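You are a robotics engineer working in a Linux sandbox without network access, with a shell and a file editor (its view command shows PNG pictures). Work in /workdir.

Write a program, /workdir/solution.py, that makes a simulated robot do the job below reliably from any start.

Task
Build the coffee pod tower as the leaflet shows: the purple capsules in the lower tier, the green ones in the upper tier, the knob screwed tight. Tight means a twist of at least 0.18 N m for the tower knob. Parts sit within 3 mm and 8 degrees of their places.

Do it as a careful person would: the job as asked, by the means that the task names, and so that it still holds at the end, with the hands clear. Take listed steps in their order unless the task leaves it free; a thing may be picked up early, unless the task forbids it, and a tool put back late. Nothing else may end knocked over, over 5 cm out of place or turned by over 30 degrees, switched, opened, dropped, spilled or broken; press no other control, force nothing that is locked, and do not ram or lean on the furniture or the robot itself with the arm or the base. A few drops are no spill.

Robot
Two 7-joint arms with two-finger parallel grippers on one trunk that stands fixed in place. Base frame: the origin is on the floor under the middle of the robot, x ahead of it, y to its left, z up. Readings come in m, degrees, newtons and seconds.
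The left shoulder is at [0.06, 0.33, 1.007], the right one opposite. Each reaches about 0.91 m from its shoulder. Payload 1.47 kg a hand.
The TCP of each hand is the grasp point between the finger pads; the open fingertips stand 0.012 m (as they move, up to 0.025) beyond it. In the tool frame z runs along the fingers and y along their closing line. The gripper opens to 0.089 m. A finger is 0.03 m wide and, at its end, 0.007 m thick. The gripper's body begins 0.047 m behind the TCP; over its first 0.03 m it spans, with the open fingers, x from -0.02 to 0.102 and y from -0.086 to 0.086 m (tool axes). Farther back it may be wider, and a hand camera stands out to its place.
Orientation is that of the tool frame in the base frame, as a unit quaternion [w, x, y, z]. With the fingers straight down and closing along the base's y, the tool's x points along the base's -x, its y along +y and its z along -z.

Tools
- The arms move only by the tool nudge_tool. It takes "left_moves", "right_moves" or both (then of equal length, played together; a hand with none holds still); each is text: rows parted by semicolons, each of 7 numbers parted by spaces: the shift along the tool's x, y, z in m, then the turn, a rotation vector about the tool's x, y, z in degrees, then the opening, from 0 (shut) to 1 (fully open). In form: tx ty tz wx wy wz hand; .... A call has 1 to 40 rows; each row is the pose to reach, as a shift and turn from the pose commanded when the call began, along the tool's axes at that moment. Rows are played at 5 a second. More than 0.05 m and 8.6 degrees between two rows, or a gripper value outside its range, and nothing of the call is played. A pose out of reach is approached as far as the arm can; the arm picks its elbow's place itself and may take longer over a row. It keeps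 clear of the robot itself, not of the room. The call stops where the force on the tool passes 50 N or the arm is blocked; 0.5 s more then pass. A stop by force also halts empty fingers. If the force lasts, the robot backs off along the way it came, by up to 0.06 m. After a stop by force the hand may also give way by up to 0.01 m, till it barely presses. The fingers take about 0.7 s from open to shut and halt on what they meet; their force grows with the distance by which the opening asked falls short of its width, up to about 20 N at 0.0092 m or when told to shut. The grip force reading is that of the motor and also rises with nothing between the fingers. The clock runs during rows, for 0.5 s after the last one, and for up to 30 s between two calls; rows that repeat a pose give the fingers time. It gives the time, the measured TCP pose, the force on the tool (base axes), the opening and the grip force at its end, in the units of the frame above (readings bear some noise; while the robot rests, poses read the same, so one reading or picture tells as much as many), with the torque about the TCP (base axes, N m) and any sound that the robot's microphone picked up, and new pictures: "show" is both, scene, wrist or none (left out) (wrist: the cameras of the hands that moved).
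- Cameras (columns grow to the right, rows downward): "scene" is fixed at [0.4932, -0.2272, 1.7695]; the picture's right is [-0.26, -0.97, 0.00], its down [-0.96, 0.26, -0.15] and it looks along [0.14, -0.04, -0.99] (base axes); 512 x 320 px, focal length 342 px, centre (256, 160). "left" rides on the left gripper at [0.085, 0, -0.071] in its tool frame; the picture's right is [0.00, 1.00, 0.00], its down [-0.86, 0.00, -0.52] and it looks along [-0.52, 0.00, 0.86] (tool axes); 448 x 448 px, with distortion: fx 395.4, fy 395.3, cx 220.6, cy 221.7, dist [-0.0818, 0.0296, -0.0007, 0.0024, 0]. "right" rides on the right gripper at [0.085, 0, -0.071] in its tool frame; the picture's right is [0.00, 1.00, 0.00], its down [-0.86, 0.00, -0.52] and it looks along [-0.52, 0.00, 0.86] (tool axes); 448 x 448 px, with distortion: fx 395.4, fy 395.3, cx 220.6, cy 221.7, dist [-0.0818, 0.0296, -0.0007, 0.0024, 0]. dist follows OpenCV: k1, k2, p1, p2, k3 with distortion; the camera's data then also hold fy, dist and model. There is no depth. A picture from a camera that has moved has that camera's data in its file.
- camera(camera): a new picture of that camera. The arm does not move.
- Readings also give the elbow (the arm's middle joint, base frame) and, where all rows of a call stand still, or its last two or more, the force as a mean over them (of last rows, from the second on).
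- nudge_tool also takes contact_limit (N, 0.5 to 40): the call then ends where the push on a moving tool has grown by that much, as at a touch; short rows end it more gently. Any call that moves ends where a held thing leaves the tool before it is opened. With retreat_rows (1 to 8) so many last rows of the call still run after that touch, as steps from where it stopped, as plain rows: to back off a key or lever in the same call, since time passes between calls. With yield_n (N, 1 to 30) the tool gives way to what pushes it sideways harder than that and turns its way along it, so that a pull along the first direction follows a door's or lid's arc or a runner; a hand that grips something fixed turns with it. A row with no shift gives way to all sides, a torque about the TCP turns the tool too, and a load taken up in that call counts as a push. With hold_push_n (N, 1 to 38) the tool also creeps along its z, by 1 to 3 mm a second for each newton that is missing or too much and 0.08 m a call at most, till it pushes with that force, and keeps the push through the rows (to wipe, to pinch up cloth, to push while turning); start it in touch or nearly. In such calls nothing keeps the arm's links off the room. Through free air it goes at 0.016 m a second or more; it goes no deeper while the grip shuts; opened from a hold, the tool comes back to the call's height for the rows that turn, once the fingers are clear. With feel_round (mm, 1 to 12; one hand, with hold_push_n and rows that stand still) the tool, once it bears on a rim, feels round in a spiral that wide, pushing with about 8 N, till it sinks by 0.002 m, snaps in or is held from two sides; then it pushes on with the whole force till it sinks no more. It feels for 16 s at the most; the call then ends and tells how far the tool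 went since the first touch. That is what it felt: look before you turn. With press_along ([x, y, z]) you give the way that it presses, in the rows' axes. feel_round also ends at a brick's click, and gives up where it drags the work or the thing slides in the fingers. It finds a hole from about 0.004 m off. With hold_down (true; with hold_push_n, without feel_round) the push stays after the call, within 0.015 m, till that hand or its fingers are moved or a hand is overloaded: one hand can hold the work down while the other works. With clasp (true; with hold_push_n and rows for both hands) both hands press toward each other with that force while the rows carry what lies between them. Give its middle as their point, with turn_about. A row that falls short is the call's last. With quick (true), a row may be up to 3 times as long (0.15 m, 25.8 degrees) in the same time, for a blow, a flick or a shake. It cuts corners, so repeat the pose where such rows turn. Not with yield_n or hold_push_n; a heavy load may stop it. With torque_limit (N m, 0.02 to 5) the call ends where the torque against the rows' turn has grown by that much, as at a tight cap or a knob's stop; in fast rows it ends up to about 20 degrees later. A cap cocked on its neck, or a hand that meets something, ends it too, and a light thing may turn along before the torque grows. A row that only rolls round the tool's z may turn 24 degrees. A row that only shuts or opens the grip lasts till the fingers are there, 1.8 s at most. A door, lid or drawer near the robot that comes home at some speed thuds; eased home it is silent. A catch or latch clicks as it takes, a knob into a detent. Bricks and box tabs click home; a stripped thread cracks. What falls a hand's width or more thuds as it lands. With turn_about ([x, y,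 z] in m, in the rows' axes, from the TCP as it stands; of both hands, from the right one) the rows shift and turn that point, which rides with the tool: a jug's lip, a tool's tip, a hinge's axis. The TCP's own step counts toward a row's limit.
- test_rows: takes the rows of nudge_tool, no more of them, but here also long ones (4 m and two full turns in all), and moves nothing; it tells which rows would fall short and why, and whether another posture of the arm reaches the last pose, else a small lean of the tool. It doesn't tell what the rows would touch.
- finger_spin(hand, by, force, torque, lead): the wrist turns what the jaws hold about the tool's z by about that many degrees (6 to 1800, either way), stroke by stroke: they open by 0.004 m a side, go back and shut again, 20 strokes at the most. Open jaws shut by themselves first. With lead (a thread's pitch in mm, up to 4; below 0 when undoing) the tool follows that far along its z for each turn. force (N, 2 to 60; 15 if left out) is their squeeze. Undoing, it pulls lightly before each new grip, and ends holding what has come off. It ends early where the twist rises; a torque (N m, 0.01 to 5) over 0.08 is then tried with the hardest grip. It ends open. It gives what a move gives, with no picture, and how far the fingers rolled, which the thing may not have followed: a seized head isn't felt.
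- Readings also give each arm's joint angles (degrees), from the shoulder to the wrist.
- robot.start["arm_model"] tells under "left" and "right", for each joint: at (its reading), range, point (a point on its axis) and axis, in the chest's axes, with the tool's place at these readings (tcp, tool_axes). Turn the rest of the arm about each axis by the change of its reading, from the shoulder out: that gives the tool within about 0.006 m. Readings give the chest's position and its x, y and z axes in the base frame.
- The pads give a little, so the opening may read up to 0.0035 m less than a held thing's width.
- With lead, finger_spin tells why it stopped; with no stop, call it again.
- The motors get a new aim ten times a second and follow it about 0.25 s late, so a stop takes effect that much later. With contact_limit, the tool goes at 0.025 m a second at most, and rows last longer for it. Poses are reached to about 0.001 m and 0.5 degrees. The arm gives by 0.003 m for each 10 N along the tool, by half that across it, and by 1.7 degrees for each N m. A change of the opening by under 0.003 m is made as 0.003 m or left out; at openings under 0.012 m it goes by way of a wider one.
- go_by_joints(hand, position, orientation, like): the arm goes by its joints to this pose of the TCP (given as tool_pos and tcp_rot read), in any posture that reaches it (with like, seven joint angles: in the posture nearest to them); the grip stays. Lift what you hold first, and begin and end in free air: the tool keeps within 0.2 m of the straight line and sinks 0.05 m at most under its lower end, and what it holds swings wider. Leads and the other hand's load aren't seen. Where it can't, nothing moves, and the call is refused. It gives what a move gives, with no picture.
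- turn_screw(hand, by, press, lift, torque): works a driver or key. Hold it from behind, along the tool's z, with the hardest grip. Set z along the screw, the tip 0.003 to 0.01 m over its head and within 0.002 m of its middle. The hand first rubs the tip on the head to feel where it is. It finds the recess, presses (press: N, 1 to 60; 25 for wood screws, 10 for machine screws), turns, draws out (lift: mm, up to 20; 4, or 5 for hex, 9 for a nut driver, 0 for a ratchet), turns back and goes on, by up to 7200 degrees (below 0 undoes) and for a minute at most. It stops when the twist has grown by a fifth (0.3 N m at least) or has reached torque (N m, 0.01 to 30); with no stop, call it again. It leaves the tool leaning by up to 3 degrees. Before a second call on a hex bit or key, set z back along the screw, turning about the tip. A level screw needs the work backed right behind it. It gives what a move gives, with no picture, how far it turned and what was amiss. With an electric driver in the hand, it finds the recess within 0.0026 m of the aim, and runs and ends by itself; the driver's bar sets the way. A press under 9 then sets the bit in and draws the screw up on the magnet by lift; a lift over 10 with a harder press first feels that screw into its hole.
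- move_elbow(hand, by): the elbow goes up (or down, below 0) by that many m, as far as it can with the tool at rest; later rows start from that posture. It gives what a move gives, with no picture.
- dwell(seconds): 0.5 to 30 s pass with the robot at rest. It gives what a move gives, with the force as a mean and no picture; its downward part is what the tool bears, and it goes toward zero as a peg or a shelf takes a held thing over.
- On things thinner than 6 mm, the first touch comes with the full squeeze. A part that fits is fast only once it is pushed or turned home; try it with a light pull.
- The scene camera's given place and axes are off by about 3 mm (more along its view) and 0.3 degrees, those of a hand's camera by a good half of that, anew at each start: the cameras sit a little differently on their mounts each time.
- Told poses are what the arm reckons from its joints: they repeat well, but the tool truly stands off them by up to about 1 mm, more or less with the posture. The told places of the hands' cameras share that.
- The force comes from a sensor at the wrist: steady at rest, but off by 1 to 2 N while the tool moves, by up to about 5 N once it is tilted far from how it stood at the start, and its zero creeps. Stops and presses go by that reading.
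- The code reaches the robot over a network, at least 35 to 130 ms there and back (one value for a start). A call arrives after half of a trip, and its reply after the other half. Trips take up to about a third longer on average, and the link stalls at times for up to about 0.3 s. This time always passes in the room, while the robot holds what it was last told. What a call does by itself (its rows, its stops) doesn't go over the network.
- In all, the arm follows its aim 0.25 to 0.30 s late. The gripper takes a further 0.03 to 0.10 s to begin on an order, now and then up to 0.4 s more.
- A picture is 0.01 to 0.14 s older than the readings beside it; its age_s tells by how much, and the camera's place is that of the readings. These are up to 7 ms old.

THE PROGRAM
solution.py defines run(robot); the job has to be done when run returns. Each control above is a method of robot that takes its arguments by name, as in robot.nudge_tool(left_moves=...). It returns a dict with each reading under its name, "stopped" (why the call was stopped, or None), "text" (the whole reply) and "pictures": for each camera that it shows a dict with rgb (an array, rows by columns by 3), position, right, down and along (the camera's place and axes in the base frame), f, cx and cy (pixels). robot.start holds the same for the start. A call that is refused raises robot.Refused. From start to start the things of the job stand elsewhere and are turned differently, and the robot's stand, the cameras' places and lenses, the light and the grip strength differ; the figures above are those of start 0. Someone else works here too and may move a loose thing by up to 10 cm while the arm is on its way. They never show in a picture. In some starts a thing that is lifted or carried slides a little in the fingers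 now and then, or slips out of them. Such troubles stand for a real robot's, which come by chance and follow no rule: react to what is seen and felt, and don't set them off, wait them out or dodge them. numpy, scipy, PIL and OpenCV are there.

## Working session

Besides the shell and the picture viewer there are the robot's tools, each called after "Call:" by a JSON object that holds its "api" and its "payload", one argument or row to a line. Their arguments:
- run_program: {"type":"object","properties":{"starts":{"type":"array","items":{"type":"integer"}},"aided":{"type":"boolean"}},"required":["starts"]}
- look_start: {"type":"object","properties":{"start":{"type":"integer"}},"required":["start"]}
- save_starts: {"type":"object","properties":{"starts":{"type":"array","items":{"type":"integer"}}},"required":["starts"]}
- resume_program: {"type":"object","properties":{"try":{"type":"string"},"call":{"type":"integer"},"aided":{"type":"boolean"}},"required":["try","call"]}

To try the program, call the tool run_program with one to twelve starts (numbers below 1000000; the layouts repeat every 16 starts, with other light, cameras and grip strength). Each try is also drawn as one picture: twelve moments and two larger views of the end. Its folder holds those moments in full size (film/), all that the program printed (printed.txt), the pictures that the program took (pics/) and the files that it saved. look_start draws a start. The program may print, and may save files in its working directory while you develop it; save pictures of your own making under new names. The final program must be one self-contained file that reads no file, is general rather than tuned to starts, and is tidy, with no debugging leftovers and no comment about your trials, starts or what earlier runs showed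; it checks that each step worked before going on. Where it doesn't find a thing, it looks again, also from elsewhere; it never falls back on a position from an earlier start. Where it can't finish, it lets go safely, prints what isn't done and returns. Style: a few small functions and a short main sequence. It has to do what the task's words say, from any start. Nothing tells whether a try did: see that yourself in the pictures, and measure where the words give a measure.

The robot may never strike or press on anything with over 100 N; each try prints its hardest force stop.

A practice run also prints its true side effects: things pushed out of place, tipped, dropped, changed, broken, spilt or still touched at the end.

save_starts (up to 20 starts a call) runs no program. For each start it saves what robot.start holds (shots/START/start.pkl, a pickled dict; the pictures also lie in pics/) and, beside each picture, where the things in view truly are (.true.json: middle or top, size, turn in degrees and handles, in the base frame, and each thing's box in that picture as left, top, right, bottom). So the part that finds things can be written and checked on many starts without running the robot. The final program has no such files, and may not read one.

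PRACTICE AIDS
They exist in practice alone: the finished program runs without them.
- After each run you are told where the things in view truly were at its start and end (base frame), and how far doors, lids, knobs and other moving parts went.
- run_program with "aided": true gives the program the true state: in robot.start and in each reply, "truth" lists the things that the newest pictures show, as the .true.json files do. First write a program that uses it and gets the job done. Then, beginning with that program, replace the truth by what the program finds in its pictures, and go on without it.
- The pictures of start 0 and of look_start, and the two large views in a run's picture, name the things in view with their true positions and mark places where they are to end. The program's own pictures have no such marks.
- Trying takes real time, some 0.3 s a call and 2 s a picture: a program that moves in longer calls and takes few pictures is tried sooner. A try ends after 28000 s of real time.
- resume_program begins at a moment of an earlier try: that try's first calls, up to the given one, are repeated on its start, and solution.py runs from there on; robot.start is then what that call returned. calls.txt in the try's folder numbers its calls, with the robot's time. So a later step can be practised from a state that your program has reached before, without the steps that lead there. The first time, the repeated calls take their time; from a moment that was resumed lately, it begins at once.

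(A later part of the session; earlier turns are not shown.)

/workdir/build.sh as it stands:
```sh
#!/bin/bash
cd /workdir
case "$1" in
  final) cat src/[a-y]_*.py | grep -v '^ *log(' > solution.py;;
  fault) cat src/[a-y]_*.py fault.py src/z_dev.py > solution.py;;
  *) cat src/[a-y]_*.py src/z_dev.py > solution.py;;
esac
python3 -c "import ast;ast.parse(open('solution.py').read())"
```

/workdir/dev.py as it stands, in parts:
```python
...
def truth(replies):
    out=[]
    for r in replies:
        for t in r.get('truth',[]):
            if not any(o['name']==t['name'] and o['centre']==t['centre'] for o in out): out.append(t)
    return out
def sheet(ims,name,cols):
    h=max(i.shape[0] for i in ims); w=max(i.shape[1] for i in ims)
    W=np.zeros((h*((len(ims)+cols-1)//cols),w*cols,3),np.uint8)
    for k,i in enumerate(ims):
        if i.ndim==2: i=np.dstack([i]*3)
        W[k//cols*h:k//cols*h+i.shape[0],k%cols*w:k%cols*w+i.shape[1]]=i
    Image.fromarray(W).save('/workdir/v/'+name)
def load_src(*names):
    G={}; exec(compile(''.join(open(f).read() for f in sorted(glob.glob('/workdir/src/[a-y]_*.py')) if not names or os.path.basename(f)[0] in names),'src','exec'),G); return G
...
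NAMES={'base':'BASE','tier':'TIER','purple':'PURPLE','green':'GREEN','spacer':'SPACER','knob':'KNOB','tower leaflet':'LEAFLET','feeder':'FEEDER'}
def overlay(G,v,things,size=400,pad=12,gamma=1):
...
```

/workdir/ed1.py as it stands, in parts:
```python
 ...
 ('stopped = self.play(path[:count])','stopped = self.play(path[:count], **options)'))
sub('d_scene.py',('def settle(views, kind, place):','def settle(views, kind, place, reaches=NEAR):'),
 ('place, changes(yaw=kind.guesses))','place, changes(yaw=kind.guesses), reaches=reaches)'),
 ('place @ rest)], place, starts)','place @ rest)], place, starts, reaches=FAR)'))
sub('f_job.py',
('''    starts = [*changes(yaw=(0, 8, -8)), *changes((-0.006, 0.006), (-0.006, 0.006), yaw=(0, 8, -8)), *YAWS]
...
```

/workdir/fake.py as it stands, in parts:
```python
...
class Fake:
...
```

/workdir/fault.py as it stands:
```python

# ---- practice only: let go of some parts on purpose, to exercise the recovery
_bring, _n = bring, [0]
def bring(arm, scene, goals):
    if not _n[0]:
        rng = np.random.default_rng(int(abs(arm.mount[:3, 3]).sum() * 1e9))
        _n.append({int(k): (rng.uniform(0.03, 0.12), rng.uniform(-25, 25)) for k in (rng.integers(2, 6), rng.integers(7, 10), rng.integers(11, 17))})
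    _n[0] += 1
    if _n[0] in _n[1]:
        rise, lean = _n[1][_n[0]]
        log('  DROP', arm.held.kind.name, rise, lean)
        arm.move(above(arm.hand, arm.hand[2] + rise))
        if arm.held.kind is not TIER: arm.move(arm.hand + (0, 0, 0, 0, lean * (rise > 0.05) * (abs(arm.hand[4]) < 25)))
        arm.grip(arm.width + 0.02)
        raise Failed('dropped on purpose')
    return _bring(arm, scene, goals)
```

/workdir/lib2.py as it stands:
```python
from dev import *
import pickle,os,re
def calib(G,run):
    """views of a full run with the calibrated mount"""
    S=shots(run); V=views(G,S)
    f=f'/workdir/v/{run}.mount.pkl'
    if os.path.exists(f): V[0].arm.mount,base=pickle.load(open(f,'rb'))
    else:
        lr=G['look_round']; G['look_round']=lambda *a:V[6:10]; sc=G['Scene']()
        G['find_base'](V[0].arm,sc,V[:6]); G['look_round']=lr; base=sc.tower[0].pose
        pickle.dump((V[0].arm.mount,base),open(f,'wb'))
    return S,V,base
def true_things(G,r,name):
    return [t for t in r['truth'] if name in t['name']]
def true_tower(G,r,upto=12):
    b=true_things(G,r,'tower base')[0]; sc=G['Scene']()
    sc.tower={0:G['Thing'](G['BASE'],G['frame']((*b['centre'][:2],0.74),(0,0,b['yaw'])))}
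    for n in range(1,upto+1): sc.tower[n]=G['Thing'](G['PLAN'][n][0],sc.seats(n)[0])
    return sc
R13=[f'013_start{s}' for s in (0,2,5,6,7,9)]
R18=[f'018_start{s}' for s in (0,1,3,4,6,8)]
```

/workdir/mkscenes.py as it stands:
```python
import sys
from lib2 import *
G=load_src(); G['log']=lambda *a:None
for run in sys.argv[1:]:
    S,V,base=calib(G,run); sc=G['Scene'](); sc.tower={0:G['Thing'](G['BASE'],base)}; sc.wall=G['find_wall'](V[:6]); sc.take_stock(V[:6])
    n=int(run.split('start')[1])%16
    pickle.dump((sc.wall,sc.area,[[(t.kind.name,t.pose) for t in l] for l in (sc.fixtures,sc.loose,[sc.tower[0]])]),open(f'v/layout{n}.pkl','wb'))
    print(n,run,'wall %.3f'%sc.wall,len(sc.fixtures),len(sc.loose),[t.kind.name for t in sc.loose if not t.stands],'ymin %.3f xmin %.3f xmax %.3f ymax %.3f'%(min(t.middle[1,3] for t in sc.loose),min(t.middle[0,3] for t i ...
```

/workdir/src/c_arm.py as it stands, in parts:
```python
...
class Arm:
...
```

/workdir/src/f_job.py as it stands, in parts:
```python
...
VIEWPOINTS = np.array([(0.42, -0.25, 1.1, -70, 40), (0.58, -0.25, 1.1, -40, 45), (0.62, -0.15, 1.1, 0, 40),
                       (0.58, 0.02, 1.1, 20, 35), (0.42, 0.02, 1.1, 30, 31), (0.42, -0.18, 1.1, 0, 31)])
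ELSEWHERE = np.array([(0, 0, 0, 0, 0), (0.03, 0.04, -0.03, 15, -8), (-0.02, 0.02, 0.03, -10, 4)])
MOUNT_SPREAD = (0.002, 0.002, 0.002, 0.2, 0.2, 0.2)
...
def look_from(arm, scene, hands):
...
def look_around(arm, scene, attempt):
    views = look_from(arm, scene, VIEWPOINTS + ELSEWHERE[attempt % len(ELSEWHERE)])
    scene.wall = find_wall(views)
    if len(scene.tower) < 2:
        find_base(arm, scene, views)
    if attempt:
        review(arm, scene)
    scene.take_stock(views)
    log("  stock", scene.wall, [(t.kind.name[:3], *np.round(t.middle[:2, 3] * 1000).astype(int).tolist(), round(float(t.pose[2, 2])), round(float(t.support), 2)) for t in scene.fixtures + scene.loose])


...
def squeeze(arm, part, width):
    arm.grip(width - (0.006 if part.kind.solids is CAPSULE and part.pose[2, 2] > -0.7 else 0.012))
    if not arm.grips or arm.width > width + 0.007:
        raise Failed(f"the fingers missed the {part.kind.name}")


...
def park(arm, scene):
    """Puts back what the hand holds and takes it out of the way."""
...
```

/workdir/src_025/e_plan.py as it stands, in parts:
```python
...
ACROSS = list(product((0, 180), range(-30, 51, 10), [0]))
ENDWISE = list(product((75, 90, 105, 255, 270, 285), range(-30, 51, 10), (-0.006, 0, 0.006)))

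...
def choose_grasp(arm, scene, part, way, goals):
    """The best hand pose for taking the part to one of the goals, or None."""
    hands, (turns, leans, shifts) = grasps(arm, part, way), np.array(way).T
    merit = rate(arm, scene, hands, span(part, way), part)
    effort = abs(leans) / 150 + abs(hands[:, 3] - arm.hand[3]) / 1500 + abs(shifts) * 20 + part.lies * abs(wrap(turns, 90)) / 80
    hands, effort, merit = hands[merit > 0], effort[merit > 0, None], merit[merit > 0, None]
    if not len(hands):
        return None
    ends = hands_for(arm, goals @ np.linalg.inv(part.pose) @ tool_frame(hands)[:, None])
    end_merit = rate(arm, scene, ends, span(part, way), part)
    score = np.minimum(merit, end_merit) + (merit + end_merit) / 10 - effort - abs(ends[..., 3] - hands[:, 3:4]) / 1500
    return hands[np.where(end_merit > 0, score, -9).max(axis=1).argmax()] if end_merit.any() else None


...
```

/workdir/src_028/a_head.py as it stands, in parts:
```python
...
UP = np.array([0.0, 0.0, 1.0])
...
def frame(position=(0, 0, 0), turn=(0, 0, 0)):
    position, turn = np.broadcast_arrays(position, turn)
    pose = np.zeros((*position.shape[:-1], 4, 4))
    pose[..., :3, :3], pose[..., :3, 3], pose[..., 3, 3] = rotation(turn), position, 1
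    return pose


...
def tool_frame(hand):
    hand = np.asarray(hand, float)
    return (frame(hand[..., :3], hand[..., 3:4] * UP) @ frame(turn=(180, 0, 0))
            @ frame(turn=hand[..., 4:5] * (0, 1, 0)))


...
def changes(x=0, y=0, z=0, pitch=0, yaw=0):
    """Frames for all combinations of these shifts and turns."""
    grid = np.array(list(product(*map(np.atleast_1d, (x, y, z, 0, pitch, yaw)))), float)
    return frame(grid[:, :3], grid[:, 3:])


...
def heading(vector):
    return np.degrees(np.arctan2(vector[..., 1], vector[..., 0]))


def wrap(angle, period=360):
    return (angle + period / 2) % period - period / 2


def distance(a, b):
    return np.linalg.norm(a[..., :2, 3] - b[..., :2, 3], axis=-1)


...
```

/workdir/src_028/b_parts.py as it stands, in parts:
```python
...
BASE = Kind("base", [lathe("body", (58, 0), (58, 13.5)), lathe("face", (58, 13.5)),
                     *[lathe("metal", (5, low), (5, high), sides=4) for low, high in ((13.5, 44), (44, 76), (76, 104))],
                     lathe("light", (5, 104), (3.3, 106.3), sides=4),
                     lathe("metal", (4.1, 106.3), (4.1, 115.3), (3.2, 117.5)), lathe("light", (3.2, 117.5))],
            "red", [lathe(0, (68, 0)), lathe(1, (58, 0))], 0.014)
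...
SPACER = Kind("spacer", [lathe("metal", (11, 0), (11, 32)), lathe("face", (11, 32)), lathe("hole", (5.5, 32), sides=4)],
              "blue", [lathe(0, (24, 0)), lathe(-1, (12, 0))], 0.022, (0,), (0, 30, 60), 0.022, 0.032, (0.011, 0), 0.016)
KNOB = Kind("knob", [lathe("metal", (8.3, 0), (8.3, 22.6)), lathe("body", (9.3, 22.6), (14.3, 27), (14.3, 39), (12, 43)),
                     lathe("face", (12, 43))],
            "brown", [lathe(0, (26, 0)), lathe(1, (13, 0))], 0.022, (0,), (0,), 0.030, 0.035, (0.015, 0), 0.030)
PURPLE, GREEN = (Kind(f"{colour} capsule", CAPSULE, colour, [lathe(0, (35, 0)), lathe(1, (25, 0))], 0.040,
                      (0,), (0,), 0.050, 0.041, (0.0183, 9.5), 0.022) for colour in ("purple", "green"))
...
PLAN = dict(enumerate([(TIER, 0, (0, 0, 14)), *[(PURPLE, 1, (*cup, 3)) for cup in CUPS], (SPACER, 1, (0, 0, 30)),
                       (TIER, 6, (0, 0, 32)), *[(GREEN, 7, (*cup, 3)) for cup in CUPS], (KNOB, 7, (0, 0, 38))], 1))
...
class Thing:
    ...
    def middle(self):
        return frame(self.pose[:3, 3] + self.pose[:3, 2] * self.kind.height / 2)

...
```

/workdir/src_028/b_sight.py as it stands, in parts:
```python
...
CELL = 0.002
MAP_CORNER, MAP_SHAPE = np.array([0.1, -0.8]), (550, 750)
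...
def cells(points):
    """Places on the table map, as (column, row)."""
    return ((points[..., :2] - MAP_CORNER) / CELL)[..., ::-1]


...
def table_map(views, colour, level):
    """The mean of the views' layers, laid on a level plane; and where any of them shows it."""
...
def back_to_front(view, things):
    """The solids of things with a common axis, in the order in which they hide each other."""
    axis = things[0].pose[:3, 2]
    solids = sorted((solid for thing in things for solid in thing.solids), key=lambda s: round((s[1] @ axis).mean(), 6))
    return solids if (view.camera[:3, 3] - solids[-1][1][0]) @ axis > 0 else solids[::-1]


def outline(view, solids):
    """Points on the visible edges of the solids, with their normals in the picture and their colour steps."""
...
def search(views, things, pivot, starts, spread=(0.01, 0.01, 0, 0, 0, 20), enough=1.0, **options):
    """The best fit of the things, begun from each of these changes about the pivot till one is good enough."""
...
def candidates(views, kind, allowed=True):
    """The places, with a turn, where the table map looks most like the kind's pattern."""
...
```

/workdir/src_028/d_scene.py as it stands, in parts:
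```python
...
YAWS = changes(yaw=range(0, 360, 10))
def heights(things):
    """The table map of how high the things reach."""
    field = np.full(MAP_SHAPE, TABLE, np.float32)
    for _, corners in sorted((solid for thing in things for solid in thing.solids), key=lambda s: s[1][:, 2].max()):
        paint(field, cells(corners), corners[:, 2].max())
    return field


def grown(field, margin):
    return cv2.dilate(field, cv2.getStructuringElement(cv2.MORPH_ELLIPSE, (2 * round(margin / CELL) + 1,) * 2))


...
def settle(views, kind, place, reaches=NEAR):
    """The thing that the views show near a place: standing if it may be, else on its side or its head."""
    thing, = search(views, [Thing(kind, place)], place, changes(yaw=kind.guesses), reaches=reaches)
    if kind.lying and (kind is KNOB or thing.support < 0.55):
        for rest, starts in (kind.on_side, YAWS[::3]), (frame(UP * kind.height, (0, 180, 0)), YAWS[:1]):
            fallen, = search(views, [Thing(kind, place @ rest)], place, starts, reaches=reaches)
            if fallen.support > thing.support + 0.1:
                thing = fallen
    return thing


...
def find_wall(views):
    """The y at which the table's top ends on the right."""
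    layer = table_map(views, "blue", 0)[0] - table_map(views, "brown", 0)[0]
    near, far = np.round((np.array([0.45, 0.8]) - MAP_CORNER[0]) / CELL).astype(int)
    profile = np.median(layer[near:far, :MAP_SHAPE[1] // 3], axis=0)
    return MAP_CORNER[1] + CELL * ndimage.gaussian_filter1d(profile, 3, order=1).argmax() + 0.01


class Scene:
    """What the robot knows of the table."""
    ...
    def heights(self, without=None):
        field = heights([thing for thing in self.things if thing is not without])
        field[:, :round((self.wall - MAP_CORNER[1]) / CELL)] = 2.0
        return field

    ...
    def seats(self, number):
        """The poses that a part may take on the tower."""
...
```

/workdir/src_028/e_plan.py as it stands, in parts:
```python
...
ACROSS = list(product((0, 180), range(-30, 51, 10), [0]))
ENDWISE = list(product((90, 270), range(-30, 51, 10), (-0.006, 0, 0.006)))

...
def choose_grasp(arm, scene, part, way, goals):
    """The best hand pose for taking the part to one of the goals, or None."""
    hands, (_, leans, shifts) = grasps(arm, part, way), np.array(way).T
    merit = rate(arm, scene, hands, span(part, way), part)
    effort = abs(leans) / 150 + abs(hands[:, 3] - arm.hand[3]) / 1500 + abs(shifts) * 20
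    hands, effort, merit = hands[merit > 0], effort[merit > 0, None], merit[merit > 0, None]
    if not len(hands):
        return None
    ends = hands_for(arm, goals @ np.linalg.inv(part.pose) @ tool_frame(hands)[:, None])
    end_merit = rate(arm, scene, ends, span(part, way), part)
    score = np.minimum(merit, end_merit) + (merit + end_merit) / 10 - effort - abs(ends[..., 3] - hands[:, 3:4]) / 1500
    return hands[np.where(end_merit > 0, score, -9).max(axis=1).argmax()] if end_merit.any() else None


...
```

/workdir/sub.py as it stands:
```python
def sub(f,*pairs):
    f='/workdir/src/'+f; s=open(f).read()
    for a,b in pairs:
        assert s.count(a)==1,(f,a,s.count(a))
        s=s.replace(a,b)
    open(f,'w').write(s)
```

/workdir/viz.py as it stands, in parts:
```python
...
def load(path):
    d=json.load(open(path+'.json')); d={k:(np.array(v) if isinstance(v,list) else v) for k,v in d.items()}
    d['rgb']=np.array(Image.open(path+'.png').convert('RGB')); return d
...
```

```bash
cd /workdir && cat > l4.py <<'EOF'
import sys
from lib2 import *
G=load_src(); G['log']=lambda *a:None; globals().update({k:v for k,v in G.items() if not k.startswith('__')})
ims=[]
for run in sys.argv[2:]:
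    S,V,base=calib(G,run); V=V[:6]; T=truth(S[:6]); o=[]
    for v in V: v.hidden=Thing(BASE,base).solids
    for kind in (PURPLE,GREEN):
        for like,place in candidates(V,kind)[:4]:
            t=min((t for t in T if kind.colour in t['name']),key=lambda t:np.linalg.norm(t['centre'][:2]-place[:2,3]))
            st,=search(V,[Thing(kind,place)],place,changes())
            ly_,=search(V,[Thing(kind,place@kind.on_side)],place,YAWS[::3])
            hd,=search(V,[Thing(kind,place@frame(UP*kind.height,(0,180,0)))],place,YAWS[:1])
            e=1000*np.linalg.norm(t['centre'][:2]-st.pose[:2,3])
            bad=st.support<0.55 and max(ly_.support,hd.support)>st.support+0.1
            o.append('%s%.2f/%.2f/%.2f e%.0f,%.0f'%('*' if bad else '',st.support,ly_.support,hd.support,1000*np.linalg.norm(t['centre'][:2]-place[:2,3]),e))
            if bad:
                for v in V:
                    if len(outline(v,back_to_front(v,[st]))[0])>20: ims.append(overlay(G,v,[st],200))
    print(run,*o,flush=True)
if ims: sheet(ims,sys.argv[1],8)
EOF
export OMP_NUM_THREADS=1; (python3 l4.py o1.png 027_start16 027_start17 027_start18 027_start19 027_start20 026_start21 028_start22 025_start7 > v/a.txt 2>&1 & python3 l4.py o2.png 018_start8 026_start9 025_start10 026_start11 026_start12 026_start13 025_start14 025_start15 > v/b.txt 2>&1; wait); cut -c1-300 v/a.txt v/b.txt
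```

```text
027_start16 0.62/0.52/0.59 e1,0 0.70/0.49/0.48 e1,1 0.55/0.56/0.59 e3,1 0.62/0.55/0.56 e1,0 0.65/0.59/0.61 e1,1 0.72/0.49/0.51 e1,1 0.59/0.59/0.61 e3,2 0.78/0.53/0.58 e2,1
027_start17 0.49/0.44/0.48 e2,2 0.48/0.49/0.51 e2,1 0.68/0.52/0.58 e2,1 0.49/0.56/0.52 e4,3 *0.46/0.53/0.58 e2,2 0.49/0.56/0.55 e2,2 0.70/0.52/0.62 e3,2 0.48/0.49/0.55 e3,1
027_start18 0.61/0.51/0.60 e0,1 0.73/0.55/0.58 e0,1 0.54/0.55/0.59 e2,2 0.79/0.63/0.59 e1,1 0.78/0.54/0.64 e1,1 0.65/0.56/0.58 e1,1 0.66/0.54/0.54 e1,1 0.70/0.53/0.55 e1,1
027_start19 0.79/0.52/0.58 e1,1 0.70/0.48/0.52 e0,1 0.69/0.58/0.64 e1,0 0.83/0.53/0.56 e2,1 0.81/0.52/0.53 e0,1 0.84/0.53/0.56 e0,1 0.82/0.56/0.64 e2,1 0.65/0.62/0.57 e2,1
027_start20 0.68/0.55/0.55 e3,1 0.57/0.58/0.59 e3,1 0.78/0.60/0.59 e1,1 0.71/0.55/0.63 e1,1 0.72/0.55/0.60 e1,0 0.72/0.60/0.55 e3,0 0.77/0.59/0.65 e1,1 0.62/0.60/0.66 e1,1
026_start21 0.56/0.60/0.59 e2,0 0.61/0.54/0.58 e2,2 0.84/0.66/0.80 e3,1 0.59/0.61/0.58 e1,1 0.77/0.54/0.56 e1,0 0.78/0.60/0.67 e1,1 0.79/0.52/0.54 e1,1 0.80/0.57/0.60 e2,1
028_start22 0.49/0.46/0.47 e1,1 0.44/0.48/0.48 e1,1 0.50/0.42/0.47 e1,1 0.55/0.48/0.55 e1,2 0.51/0.49/0.58 e0,1 0.48/0.52/0.50 e2,1 0.52/0.52/0.55 e2,2 0.50/0.46/0.51 e1,1
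025_start7 0.56/0.50/0.56 e0,0 0.49/0.51/0.53 e0,2 0.46/0.54/0.53 e1,1 *0.50/0.61/0.58 e1,2 0.59/0.53/0.52 e1,2 0.56/0.54/0.57 e1,1 0.47/0.45/0.51 e1,1 0.53/0.62/0.53 e2,2
018_start8 0.53/0.51/0.52 e1,1 0.44/0.44/0.51 e2,1 0.60/0.54/0.52 e1,0 0.61/0.51/0.55 e2,0 *0.44/0.56/0.56 e1,2 0.49/0.49/0.53 e3,2 0.47/0.47/0.51 e2,2 0.47/0.47/0.54 e3,2
026_start9 0.57/0.51/0.62 e3,1 0.47/0.47/0.52 e3,2 0.69/0.52/0.52 e0,1 0.52/0.54/0.59 e2,1 0.71/0.54/0.62 e0,1 0.66/0.50/0.55 e1,1 0.54/0.57/0.55 e2,2 0.68/0.53/0.54 e1,1
025_start10 0.73/0.51/0.61 e1,1 0.68/0.49/0.50 e1,1 0.56/0.50/0.57 e3,1 0.52/0.55/0.53 e4,3 0.67/0.58/0.66 e2,1 0.59/0.56/0.57 e4,2 0.80/0.54/0.60 e0,1 0.83/0.55/0.60 e1,1
026_start11 0.69/0.61/0.58 e2,0 0.77/0.55/0.54 e2,1 0.78/0.52/0.56 e3,1 0.72/0.54/0.59 e1,0 0.78/0.56/0.59 e1,0 0.76/0.64/0.65 e2,0 0.81/0.55/0.56 e1,1 0.85/0.56/0.65 e1,0
026_start12 0.69/0.61/0.61 e3,1 0.55/0.55/0.55 e1,1 0.69/0.51/0.52 e2,1 0.68/0.53/0.57 e0,1 0.61/0.59/0.55 e1,1 0.62/0.59/0.64 e3,1 0.58/0.56/0.57 e2,1 0.77/0.58/0.63 e2,0
026_start13 0.67/0.55/0.58 e2,1 0.65/0.46/0.52 e2,0 0.64/0.49/0.52 e1,0 0.53/0.59/0.55 e2,0 0.73/0.53/0.56 e1,1 0.63/0.57/0.58 e2,0 0.82/0.55/0.61 e1,1 0.65/0.57/0.60 e2,1
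025_start14 0.63/0.54/0.61 e2,1 0.51/0.55/0.57 e1,1 0.58/0.49/0.58 e2,0 0.73/0.52/0.64 e1,1 0.59/0.47/0.50 e1,1 *0.52/0.64/0.59 e3,2 0.67/0.50/0.57 e1,0 0.54/0.56/0.54 e2,2
025_start15 0.61/0.50/0.65 e1,2 0.63/0.49/0.49 e1,2 0.61/0.48/0.55 e1,2 0.69/0.49/0.61 e2,2 0.58/0.47/0.49 e0,2 0.50/0.54/0.57 e1,2 0.55/0.58/0.54 e2,2 0.70/0.54/0.52 e2,2
```

View /workdir/v/o1.png

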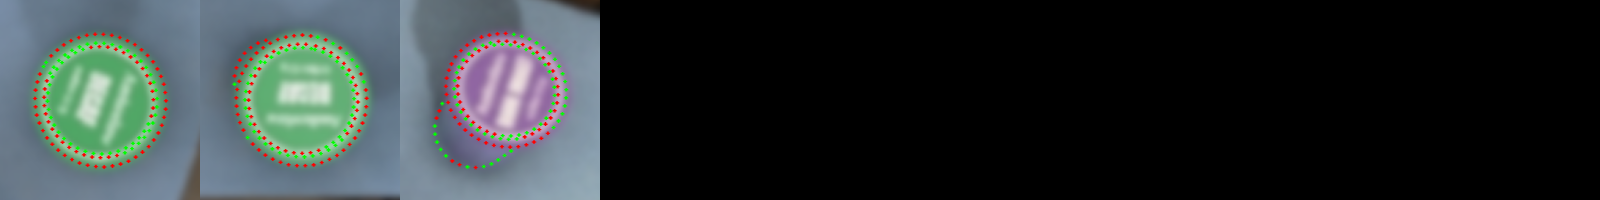

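```bash
cd /workdir && cat > l5.py <<'EOF'
import sys
from lib2 import *
G=load_src(); G['log']=lambda *a:None; globals().update({k:v for k,v in G.items() if not k.startswith('__')})
for run in sys.argv[1:]:
    S,V,base=calib(G,run); V=V[:6]; T=truth(S[:6]); o=[]
    for kind in (KNOB,SPACER):
        t=[t for t in T if kind.name in t['name']][0]
        like,place=min(candidates(V,kind),key=lambda c:np.linalg.norm(t['centre'][:2]-c[1][:2,3]))
        st,=search(V,[Thing(kind,place)],place,changes(yaw=kind.guesses))
        ly_,=search(V,[Thing(kind,place@kind.on_side)],place,YAWS[::3])
        hd,=search(V,[Thing(kind,place@frame(UP*kind.height,(0,180,0)))],place,YAWS[:1])
        o.append('%s like %.2f %.2f/%.2f/%.2f e%.0f'%(kind.name,like,st.support,ly_.support,hd.support,1000*np.linalg.norm(t['centre'][:2]-(ly_ if kind is KNOB else st).middle[:2,3])))
    print(run,*o,flush=True)
EOF
export OMP_NUM_THREADS=1; (python3 l5.py 027_start16 027_start17 027_start18 027_start19 027_start20 026_start21 028_start22 025_start7 > v/a.txt 2>&1 & python3 l5.py 018_start8 026_start9 025_start10 026_start11 026_start12 026_start13 025_start14 025_start15 > v/b.txt 2>&1; wait); cut -c1-300 v/a.txt v/b.txt
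```

```text
027_start16 knob like 0.91 0.44/0.72/0.47 e1 spacer like 0.80 0.86/0.52/0.79 e1
027_start17 knob like 0.88 0.49/0.64/0.50 e1 spacer like 0.81 0.74/0.61/0.68 e2
027_start18 knob like 0.82 0.52/0.74/0.53 e2 spacer like 0.79 0.86/0.50/0.82 e1
027_start19 knob like 0.90 0.53/0.75/0.52 e0 spacer like 0.82 0.83/0.56/0.74 e1
027_start20 knob like 0.83 0.49/0.76/0.49 e1 spacer like 0.84 0.86/0.58/0.77 e0
026_start21 knob like 0.89 0.42/0.80/0.42 e2 spacer like 0.82 0.79/0.57/0.69 e0
028_start22 knob like 0.88 0.45/0.68/0.48 e0 spacer like 0.80 0.75/0.56/0.38 e1
025_start7 knob like 0.83 0.42/0.78/0.51 e2 spacer like 0.86 0.77/0.53/0.65 e1
018_start8 knob like 0.87 0.55/0.71/0.65 e2 spacer like 0.82 0.79/0.50/0.75 e0
026_start9 knob like 0.88 0.40/0.82/0.47 e1 spacer like 0.61 0.80/0.53/0.76 e2
025_start10 knob like 0.84 0.50/0.73/0.58 e1 spacer like 0.74 0.62/0.53/0.63 e5
026_start11 knob like 0.85 0.50/0.75/0.53 e1 spacer like 0.83 0.88/0.55/0.81 e1
026_start12 knob like 0.90 0.62/0.72/0.58 e2 spacer like 0.73 0.77/0.55/0.70 e0
026_start13 knob like 0.83 0.36/0.72/0.53 e2 spacer like 0.82 0.88/0.53/0.83 e1
025_start14 knob like 0.84 0.45/0.71/0.49 e1 spacer like 0.85 0.86/0.61/0.53 e0
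025_start15 knob like 0.89 0.37/0.78/0.45 e1 spacer like 0.66 0.81/0.58/0.74 e2
```

```bash
cd /workdir && python3 - <<'EOF'
from sub import sub
sub('d_scene.py',('''    if kind.lying and (kind is KNOB or thing.support < 0.55):
''','''    if kind.lying and thing.support < 0.7:
'''),("            if fallen.support > thing.support + 0.1:","            if fallen.support > thing.support + (0.05 if kind is KNOB else 0.15):"))
EOF
export OMP_NUM_THREADS=1; (python3 mkscenes.py 027_start16 027_start17 027_start18 027_start19 027_start20 026_start21 028_start22 025_start7 > v/a.txt 2>&1 & python3 mkscenes.py 018_start8 026_start9 025_start10 026_start11 026_start12 026_start13 025_start14 025_start15 > v/b.txt 2>&1; wait); cut -c1-70 v/a.txt v/b.txt
cat > cov.py <<'EOF'
from lib2 import *
G=load_src(); globals().update({k:v for k,v in G.items() if not k.startswith('__')})
S,V,base=calib(G,'026_start9'); v=V[0]; rel=np.linalg.inv(v.tool)@v.told
def cover(H):
    tot=0
    for h in H:
        v.told=tool_frame(h)@rel; tot=tot+table_map([v],'red',0.04)[1].astype(int)
    return tot
ims=[]
import sys
SETS=eval(sys.argv[1]) if len(sys.argv)>1 else ELSEWHERE
for e in SETS:
    c=cover(VIEWPOINTS+np.array(e)); im=cv2.applyColorMap((c*50).clip(0,255).astype(np.uint8),cv2.COLORMAP_VIRIDIS)[...,::-1].copy()
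    for x in np.arange(0.2,1.1,0.1):
        r=int((x-MAP_CORNER[0])/CELL); im[r]=im[r]//2+60; cv2.putText(im,'%.1f'%x,(0,r),0,0.5,(255,255,255))
    for y in np.arange(-0.7,0.6,0.1):
        r=int((y-MAP_CORNER[1])/CELL); im[:,r]=im[:,r]//2+60; cv2.putText(im,'%.1f'%y,(r,15),0,0.5,(255,255,255))
    for n in range(16):
        w,a,L=pickle.load(open(f'v/layout{n}.pkl','rb'))
        for k,p in L[1]: cv2.circle(im,tuple(cells(p[:3,3]).astype(int)),3,(255,0,0),-1)
    ims.append(im[:500,:600])
sheet(ims,'o.png',3)
EOF
python3 cov.py
```

```text
0 027_start16 wall -0.562 2 12 ['knob'] ymin -0.508 xmin 0.459 xmax 0.
1 027_start17 wall -0.514 2 12 ['knob'] ymin -0.471 xmin 0.361 xmax 0.
2 027_start18 wall -0.512 2 12 ['knob'] ymin -0.443 xmin 0.329 xmax 0.
3 027_start19 wall -0.462 2 12 ['knob'] ymin -0.430 xmin 0.399 xmax 0.
4 027_start20 wall -0.464 2 12 ['knob'] ymin -0.410 xmin 0.345 xmax 0.
5 026_start21 wall -0.462 2 12 ['knob'] ymin -0.406 xmin 0.319 xmax 0.
6 028_start22 wall -0.462 2 12 ['knob'] ymin -0.413 xmin 0.481 xmax 0.
7 025_start7 wall -0.562 2 12 ['knob'] ymin -0.537 xmin 0.346 xmax 0.6
8 018_start8 wall -0.464 2 12 ['knob'] ymin -0.423 xmin 0.318 xmax 0.6
9 026_start9 wall -0.462 2 12 ['knob'] ymin -0.391 xmin 0.412 xmax 0.7
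10 025_start10 wall -0.514 2 12 ['knob'] ymin -0.467 xmin 0.370 xmax 0
11 026_start11 wall -0.464 2 12 ['knob'] ymin -0.388 xmin 0.411 xmax 0
12 026_start12 wall -0.512 2 12 ['knob'] ymin -0.469 xmin 0.346 xmax 0
13 026_start13 wall -0.462 2 12 ['knob'] ymin -0.410 xmin 0.368 xmax 0
14 025_start14 wall -0.564 2 12 ['knob'] ymin -0.494 xmin 0.365 xmax 0
15 025_start15 wall -0.462 2 12 ['knob'] ymin -0.385 xmin 0.398 xmax 0
```

View /workdir/v/o.png

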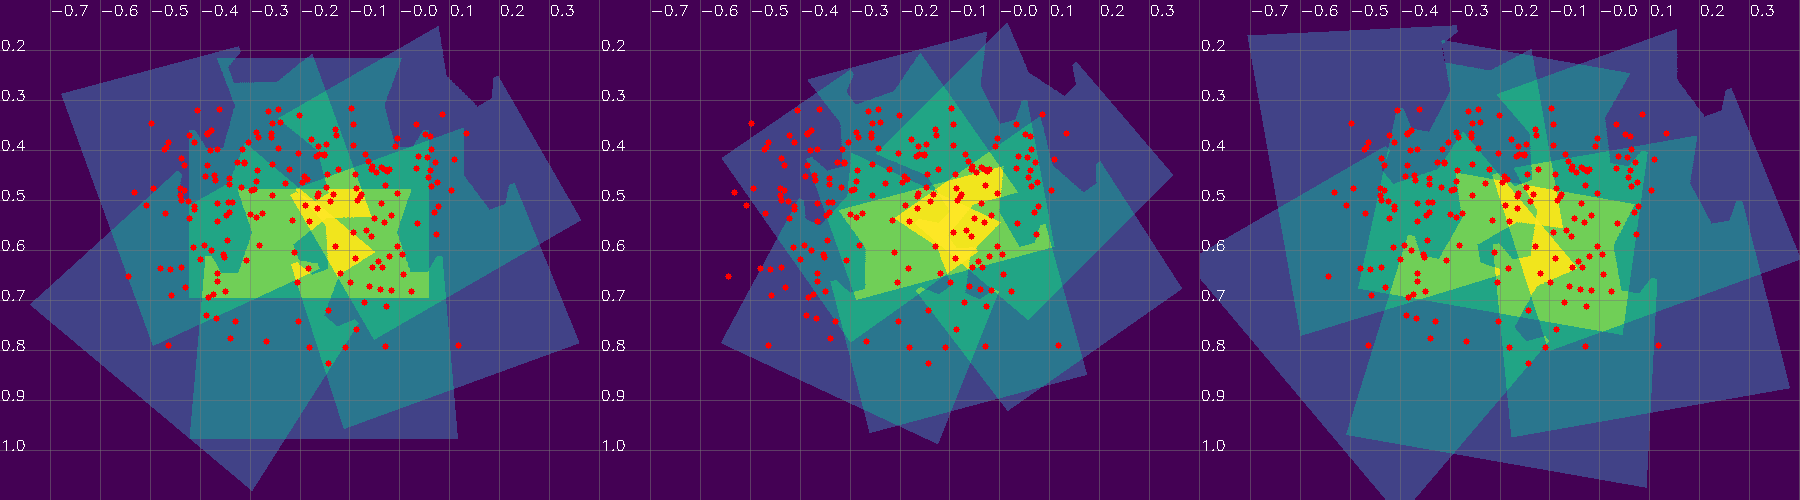

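```bash
cd /workdir && python3 cov.py "[(-0.02, 0, 0.04, 8, 2),(-0.03, 0.02, 0.04, 6, 5),(0.0, 0, 0.05, 10, 5)]"
```

```text
(no output)
```

View /workdir/v/o.png

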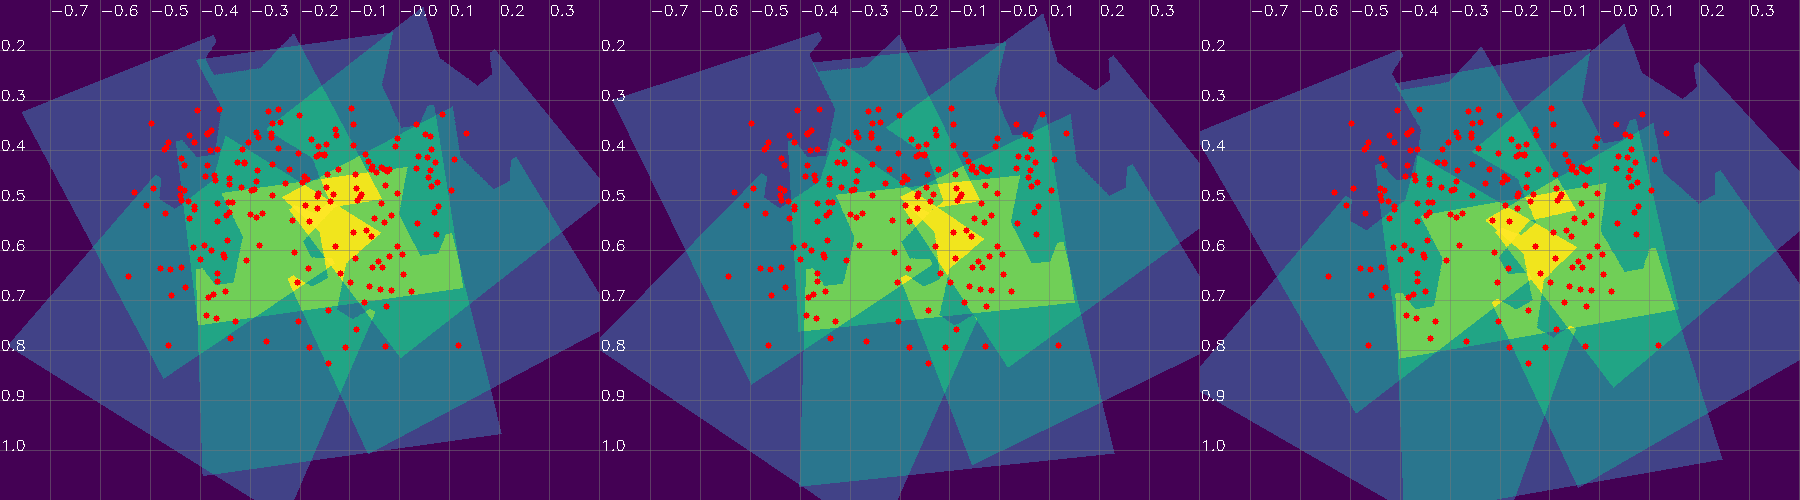

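```bash
cd /workdir && python3 - <<'EOF'
from sub import sub
sub('f_job.py',("(0.03, 0.04, -0.03, 15, -8), (-0.02, 0.02, 0.03, -10, 4)]","(-0.02, 0.02, 0.03, -10, 4), (-0.02, 0, 0.04, 8, 2)]"),
("    scene.wall = find_wall(views)\n    if len(scene.tower) < 2:\n","    if len(scene.tower) < 2:\n        scene.wall = find_wall(views)\n"),
("arm.width > width + 0.007:","arm.width > width + 0.011:"))
sub('e_plan.py',("product((90, 270), range","product((75, 90, 105, 255, 270, 285), range"),
 (" + abs(shifts) * 20"," + abs(shifts) * 20 + part.lies * abs(wrap(turns, 90)) / 80"),
 ("hands, (_, leans, shifts) = grasps","hands, (turns, leans, shifts) = grasps"))
EOF
cat > pc.py <<'EOF'
# planner coverage: one part is moved or has fallen; perception is stubbed
from dev import *
import time,sys,os,pickle,types
from fake import Fake
G=load_src(); G['log']=lambda *a:None
g=types.SimpleNamespace(**G)
def scene_of(n):
    sc=g.Scene(); sc.wall,sc.area,L=pickle.load(open(f'/workdir/v/layout{n}.pkl','rb')); K={G[n].name:G[n] for n in NAMES.values()}
    sc.fixtures,sc.loose,tw=[[g.Thing(K[n],p,1) for n,p in l] for l in L]; sc.tower={0:tw[0]}
    return sc
def seated(a,s,n,seat): s.tower[n]=g.Thing(g.PLAN[n][0],seat)
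G.update(View=lambda arm:None,see_again=lambda a,p:True,see_in_hand=lambda a:None,see_tower=lambda v,t:t,check_seated=seated,check_grip=lambda a:None)
def case(n,seed,mode):
    rng=np.random.default_rng([n,seed]); sc=scene_of(n); xmin=min(t.middle[0,3] for t in sc.loose)
    step=int(rng.integers(1,13))
    while mode=='fallen' and g.PLAN[step][0] is g.TIER: step=int(rng.integers(1,13))
    for k in range(1,step+1):
        part=min((t for t in sc.loose if t.kind is g.PLAN[k][0]),key=lambda t:g.distance(t.pose,sc.tower[0].pose))
        if k<step: sc.loose.remove(part); seated(None,sc,k,sc.seats(k)[0])
    old=part.pose; occ=g.grown(sc.heights(part),0.004 if mode=='fallen' else 0.012)>g.TABLE+0.001
    for _ in range(200):
        a=rng.uniform(0,2*np.pi); d=rng.uniform(0.03,0.10) if mode=='moved' else abs(rng.normal(0,0.06))
        sh=g.frame((d*np.cos(a),d*np.sin(a),0))
        part.pose=sh@old if mode=='moved' else sh@g.frame((*old[:2,3],0.74),g.UP*rng.uniform(0,360))@part.kind.on_side
        if part.middle[0,3]>xmin-0.02 and not (occ&(g.heights([part])>g.TABLE+0.001)).any(): break
    else: part.pose=old
    return sc,step,part
def dry(n,seed,mode,verbose=False):
    sc,step,part=case(n,seed,mode); F=Fake(G,n); arms=(g.Arm(F,'right'),g.Arm(F,'left')); out=[]
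    def lg(*a):
        if a[0] in('  grasp','  place'):
            h=a[1]; out.append('%s(%.0f,%.0f)'%(a[0][2],h[3],h[4]))
        if a[0]=='  turned': F.pull=True
    G['log']=lg
    g.park(arms[1],sc); g.look_from(arms[0],sc,g.VIEWPOINTS[-1:]); t0=time.time(); m=part.middle[:2,3].copy(); hd=g.heading(part.pose[:3,2])
    res='ok'
    try:
        k=step
        while part in sc.loose:
            G['add_part'](arms,sc,k); k+=1
    except g.Failed as e: res='FAILED '+str(e)
    print(mode,n,seed,step,part.kind.name,np.round(m*1000),'wall %.0f'%(1000*(m[1]-sc.wall)),'h%.0f'%hd if part.lies else '',res,'%.0fs'%(time.time()-t0),' '.join(out),flush=True)
if __name__=='__main__':
    for seed in eval(sys.argv[2]):
        for n in range(16): dry(n,seed,sys.argv[1])
EOF
export OMP_NUM_THREADS=1; (timeout 560 python3 pc.py moved "range(10)" > v/a.txt 2>&1 & timeout 560 python3 pc.py fallen "range(10)" > v/b.txt 2>&1; wait); wc -l v/a.txt v/b.txt; grep -h -v " ok " v/a.txt v/b.txt | cut -c1-200
```

```text
  160 v/a.txt
   63 v/b.txt
  223 total
```

```bash
cd /workdir && export OMP_NUM_THREADS=1; tail -5 v/b.txt | cut -c1-200; (timeout 570 python3 pc.py fallen "range(4,9)" > v/a.txt 2>&1 & timeout 570 python3 pc.py fallen "range(9,14)" > v/b.txt 2>&1; wait); wc -l v/a.txt v/b.txt; grep -h -v " ok " v/a.txt v/b.txt | cut -c1-200
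```

```text
fallen 10 3 8 green capsule [ 434. -149.] wall 365  ok 16s g(-11,-20) p(20,-20) g(49,-10) p(-10,-10) g(14,0) p(70,0) g(114,-20) p(74,-20) g(-31,65) p(-20,-15) g(-20,0) p(-30,-0)
fallen 11 3 12 knob [ 434. -313.] wall 151  ok 7s g(-8,-10) p(-28,-10) g(-28,65) p(-20,-25) g(-20,0) p(72,0)
fallen 12 3 8 green capsule [ 453. -366.] wall 146  ok 14s g(31,20) p(32,20) g(66,-20) p(-18,-20) g(51,0) p(62,0) g(-25,0) p(-45,0) g(-45,50) p(-20,-30) g(-30,0) p(-38,0)
fallen 13 3 9 green capsule [ 483. -274.] wall 188  ok 8s g(48,0) p(-23,-0) g(69,-20) p(67,-20) g(-49,65) p(-40,-16) g(-40,0) p(-43,0)
fallen 14 3 8 green capsule [ 484. -212.] wall 352  ok 10s g(-48,0) p(-56,0) g(61,-10) p(34,-10) g(42,-20) p(124,-20) g(-104,-30) p(-100,51) g(-90,0) p(-86,0)
   61 v/a.txt
   71 v/b.txt
  132 total
fallen 6 5 6 spacer [820. 101.] wall 563 h123 FAILED neither hand can take the spacer 3s 
fallen 9 6 3 purple capsule [ 828. -141.] wall 321 h-3 FAILED neither hand can take the purple capsule 7s g(-6,0) p(-29,-0) g(33,0) p(61,0)
fallen 0 9 4 purple capsule [ 616. -518.] wall 44 h-119 FAILED neither hand can take the purple capsule 6s g(1,0) p(46,-0)
fallen 10 11 5 purple capsule [ 390. -467.] wall 47 h-117 FAILED neither hand can take the purple capsule 3s 
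fallen 15 11 2 purple capsule [ 480. -182.] wall 280 h39 FAILED neither hand can take the purple capsule 9s g(-58,0) p(-55,0) g(-54,0) p(-135,-0) g(-128,10) p(-55,10)
```

```bash
cd /workdir && ./build.sh && sed -i 's/f=f.\/workdir\/v\/scene_{run}.pkl./f=f"\/workdir\/v\/layout{run}.pkl"/; s/int(run.split(.start.)\[1\])%16/int(run)/' offline.py && sed -i "s/s.rep\[side+'_ft_torque'\]=.*/s.rep[side+'_ft_torque']=[0,0,0]/" fake.py && export OMP_NUM_THREADS=1; (timeout 570 python3 offline.py normal 0 1 2 3 4 5 6 7 > v/a.txt 2>&1 & timeout 570 python3 offline.py normal 8 9 10 11 12 13 14 15 > v/b.txt 2>&1; wait); cat v/a.txt v/b.txt | grep -v "^ " | cut -c1-220; grep -h -o "FAILED.*" v/a.txt v/b.txt
```

```text
0 29s 280 calls 1638 rows; qmin [-160.  -68.   25.   55.  -28.   19. -139.] qmax [ -8. -17. 152. 141. 101.  95. 147.] elbow 0.281 W 0.143 left 54 
1 27s 270 calls 1559 rows; qmin [-146.  -72.   26.   57.  -26.   32. -147.] qmax [ -7. -16. 144. 147. 116. 102. 151.] elbow 0.233 W 0.130 left 56 
2 31s 289 calls 1616 rows; qmin [-152.  -84.   29.   71.  -30.   35. -151.] qmax [ -4. -18. 132. 144. 117. 113. 142.] elbow 0.215 W 0.145 left 54 
3 30s 267 calls 1616 rows; qmin [-152.  -68.   29.   51.  -26.   31. -131.] qmax [ -4. -17. 151. 147. 130.  96. 142.] elbow 0.169 W 0.136 left 78 
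4 29s 281 calls 1667 rows; qmin [-149.  -68.   25.   61.  -38.   32. -147.] qmax [ -9. -17. 151. 145.  75. 101. 155.] elbow 0.187 W 0.119 left 66 
5 30s 300 calls 1719 rows; qmin [-153.  -83.   29.   63.  -34.   35. -151.] qmax [ -4. -17. 134. 150. 102. 110. 145.] elbow 0.170 W 0.133 left 56 
6 35s 299 calls 1773 rows; qmin [-157.  -69.   25.   46.  -26.   32. -136.] qmax [ -8. -16. 157. 142. 105.  97. 164.] elbow 0.181 W 0.118 left 284 
7 31s 282 calls 1644 rows; qmin [-146.  -78.   25.   67.  -27.   33. -148.] qmax [ -9. -16. 138. 153. 120. 100. 138.] elbow 0.282 W 0.128 left 54 
8 26s 272 calls 1553 rows; qmin [-153.  -78.   18.   56.  -36.   31. -145.] qmax [ -4. -16. 138. 151. 121. 106. 146.] elbow 0.172 W 0.125 left 54 
9 28s 255 calls 1518 rows; qmin [-144.  -71.   32.   50.  -29.   32. -137.] qmax [-14. -18. 145. 145. 140.  96. 150.] elbow 0.199 W 0.129 left 54 
10 31s 291 calls 1613 rows; qmin [-144.  -87.   27.   83.  -36.   35. -154.] qmax [ -4. -16. 134. 147. 109. 106. 133.] elbow 0.222 W 0.118 left 78 
11 27s 263 calls 1537 rows; qmin [-159.  -78.   19.   49.  -30.   30. -145.] qmax [-14. -19. 148. 139.  78. 100. 148.] elbow 0.201 W 0.099 left 56 
12 31s 290 calls 1642 rows; qmin [-144.  -84.   20.   55.  -27.   24. -151.] qmax [-14. -17. 137. 149. 124. 106. 148.] elbow 0.243 W 0.136 left 78 
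13 26s 269 calls 1532 rows; qmin [-147.  -73.   25.   55.  -27.   33. -140.] qmax [ -9. -18. 139. 146. 102. 107. 144.] elbow 0.179 W 0.121 left 56 
14 30s 280 calls 1659 rows; qmin [-149.  -72.   32.   77.  -21.   25. -149.] qmax [-14. -16. 144. 151. 117.  98. 134.] elbow 0.288 W 0.107 left 54 
15 29s 261 calls 1535 rows; qmin [-148.  -72.   29.   48.  -31.   35. -132.] qmax [ -4. -16. 152. 151. 140.  96. 152.] elbow 0.169 W 0.117 left 78 
```

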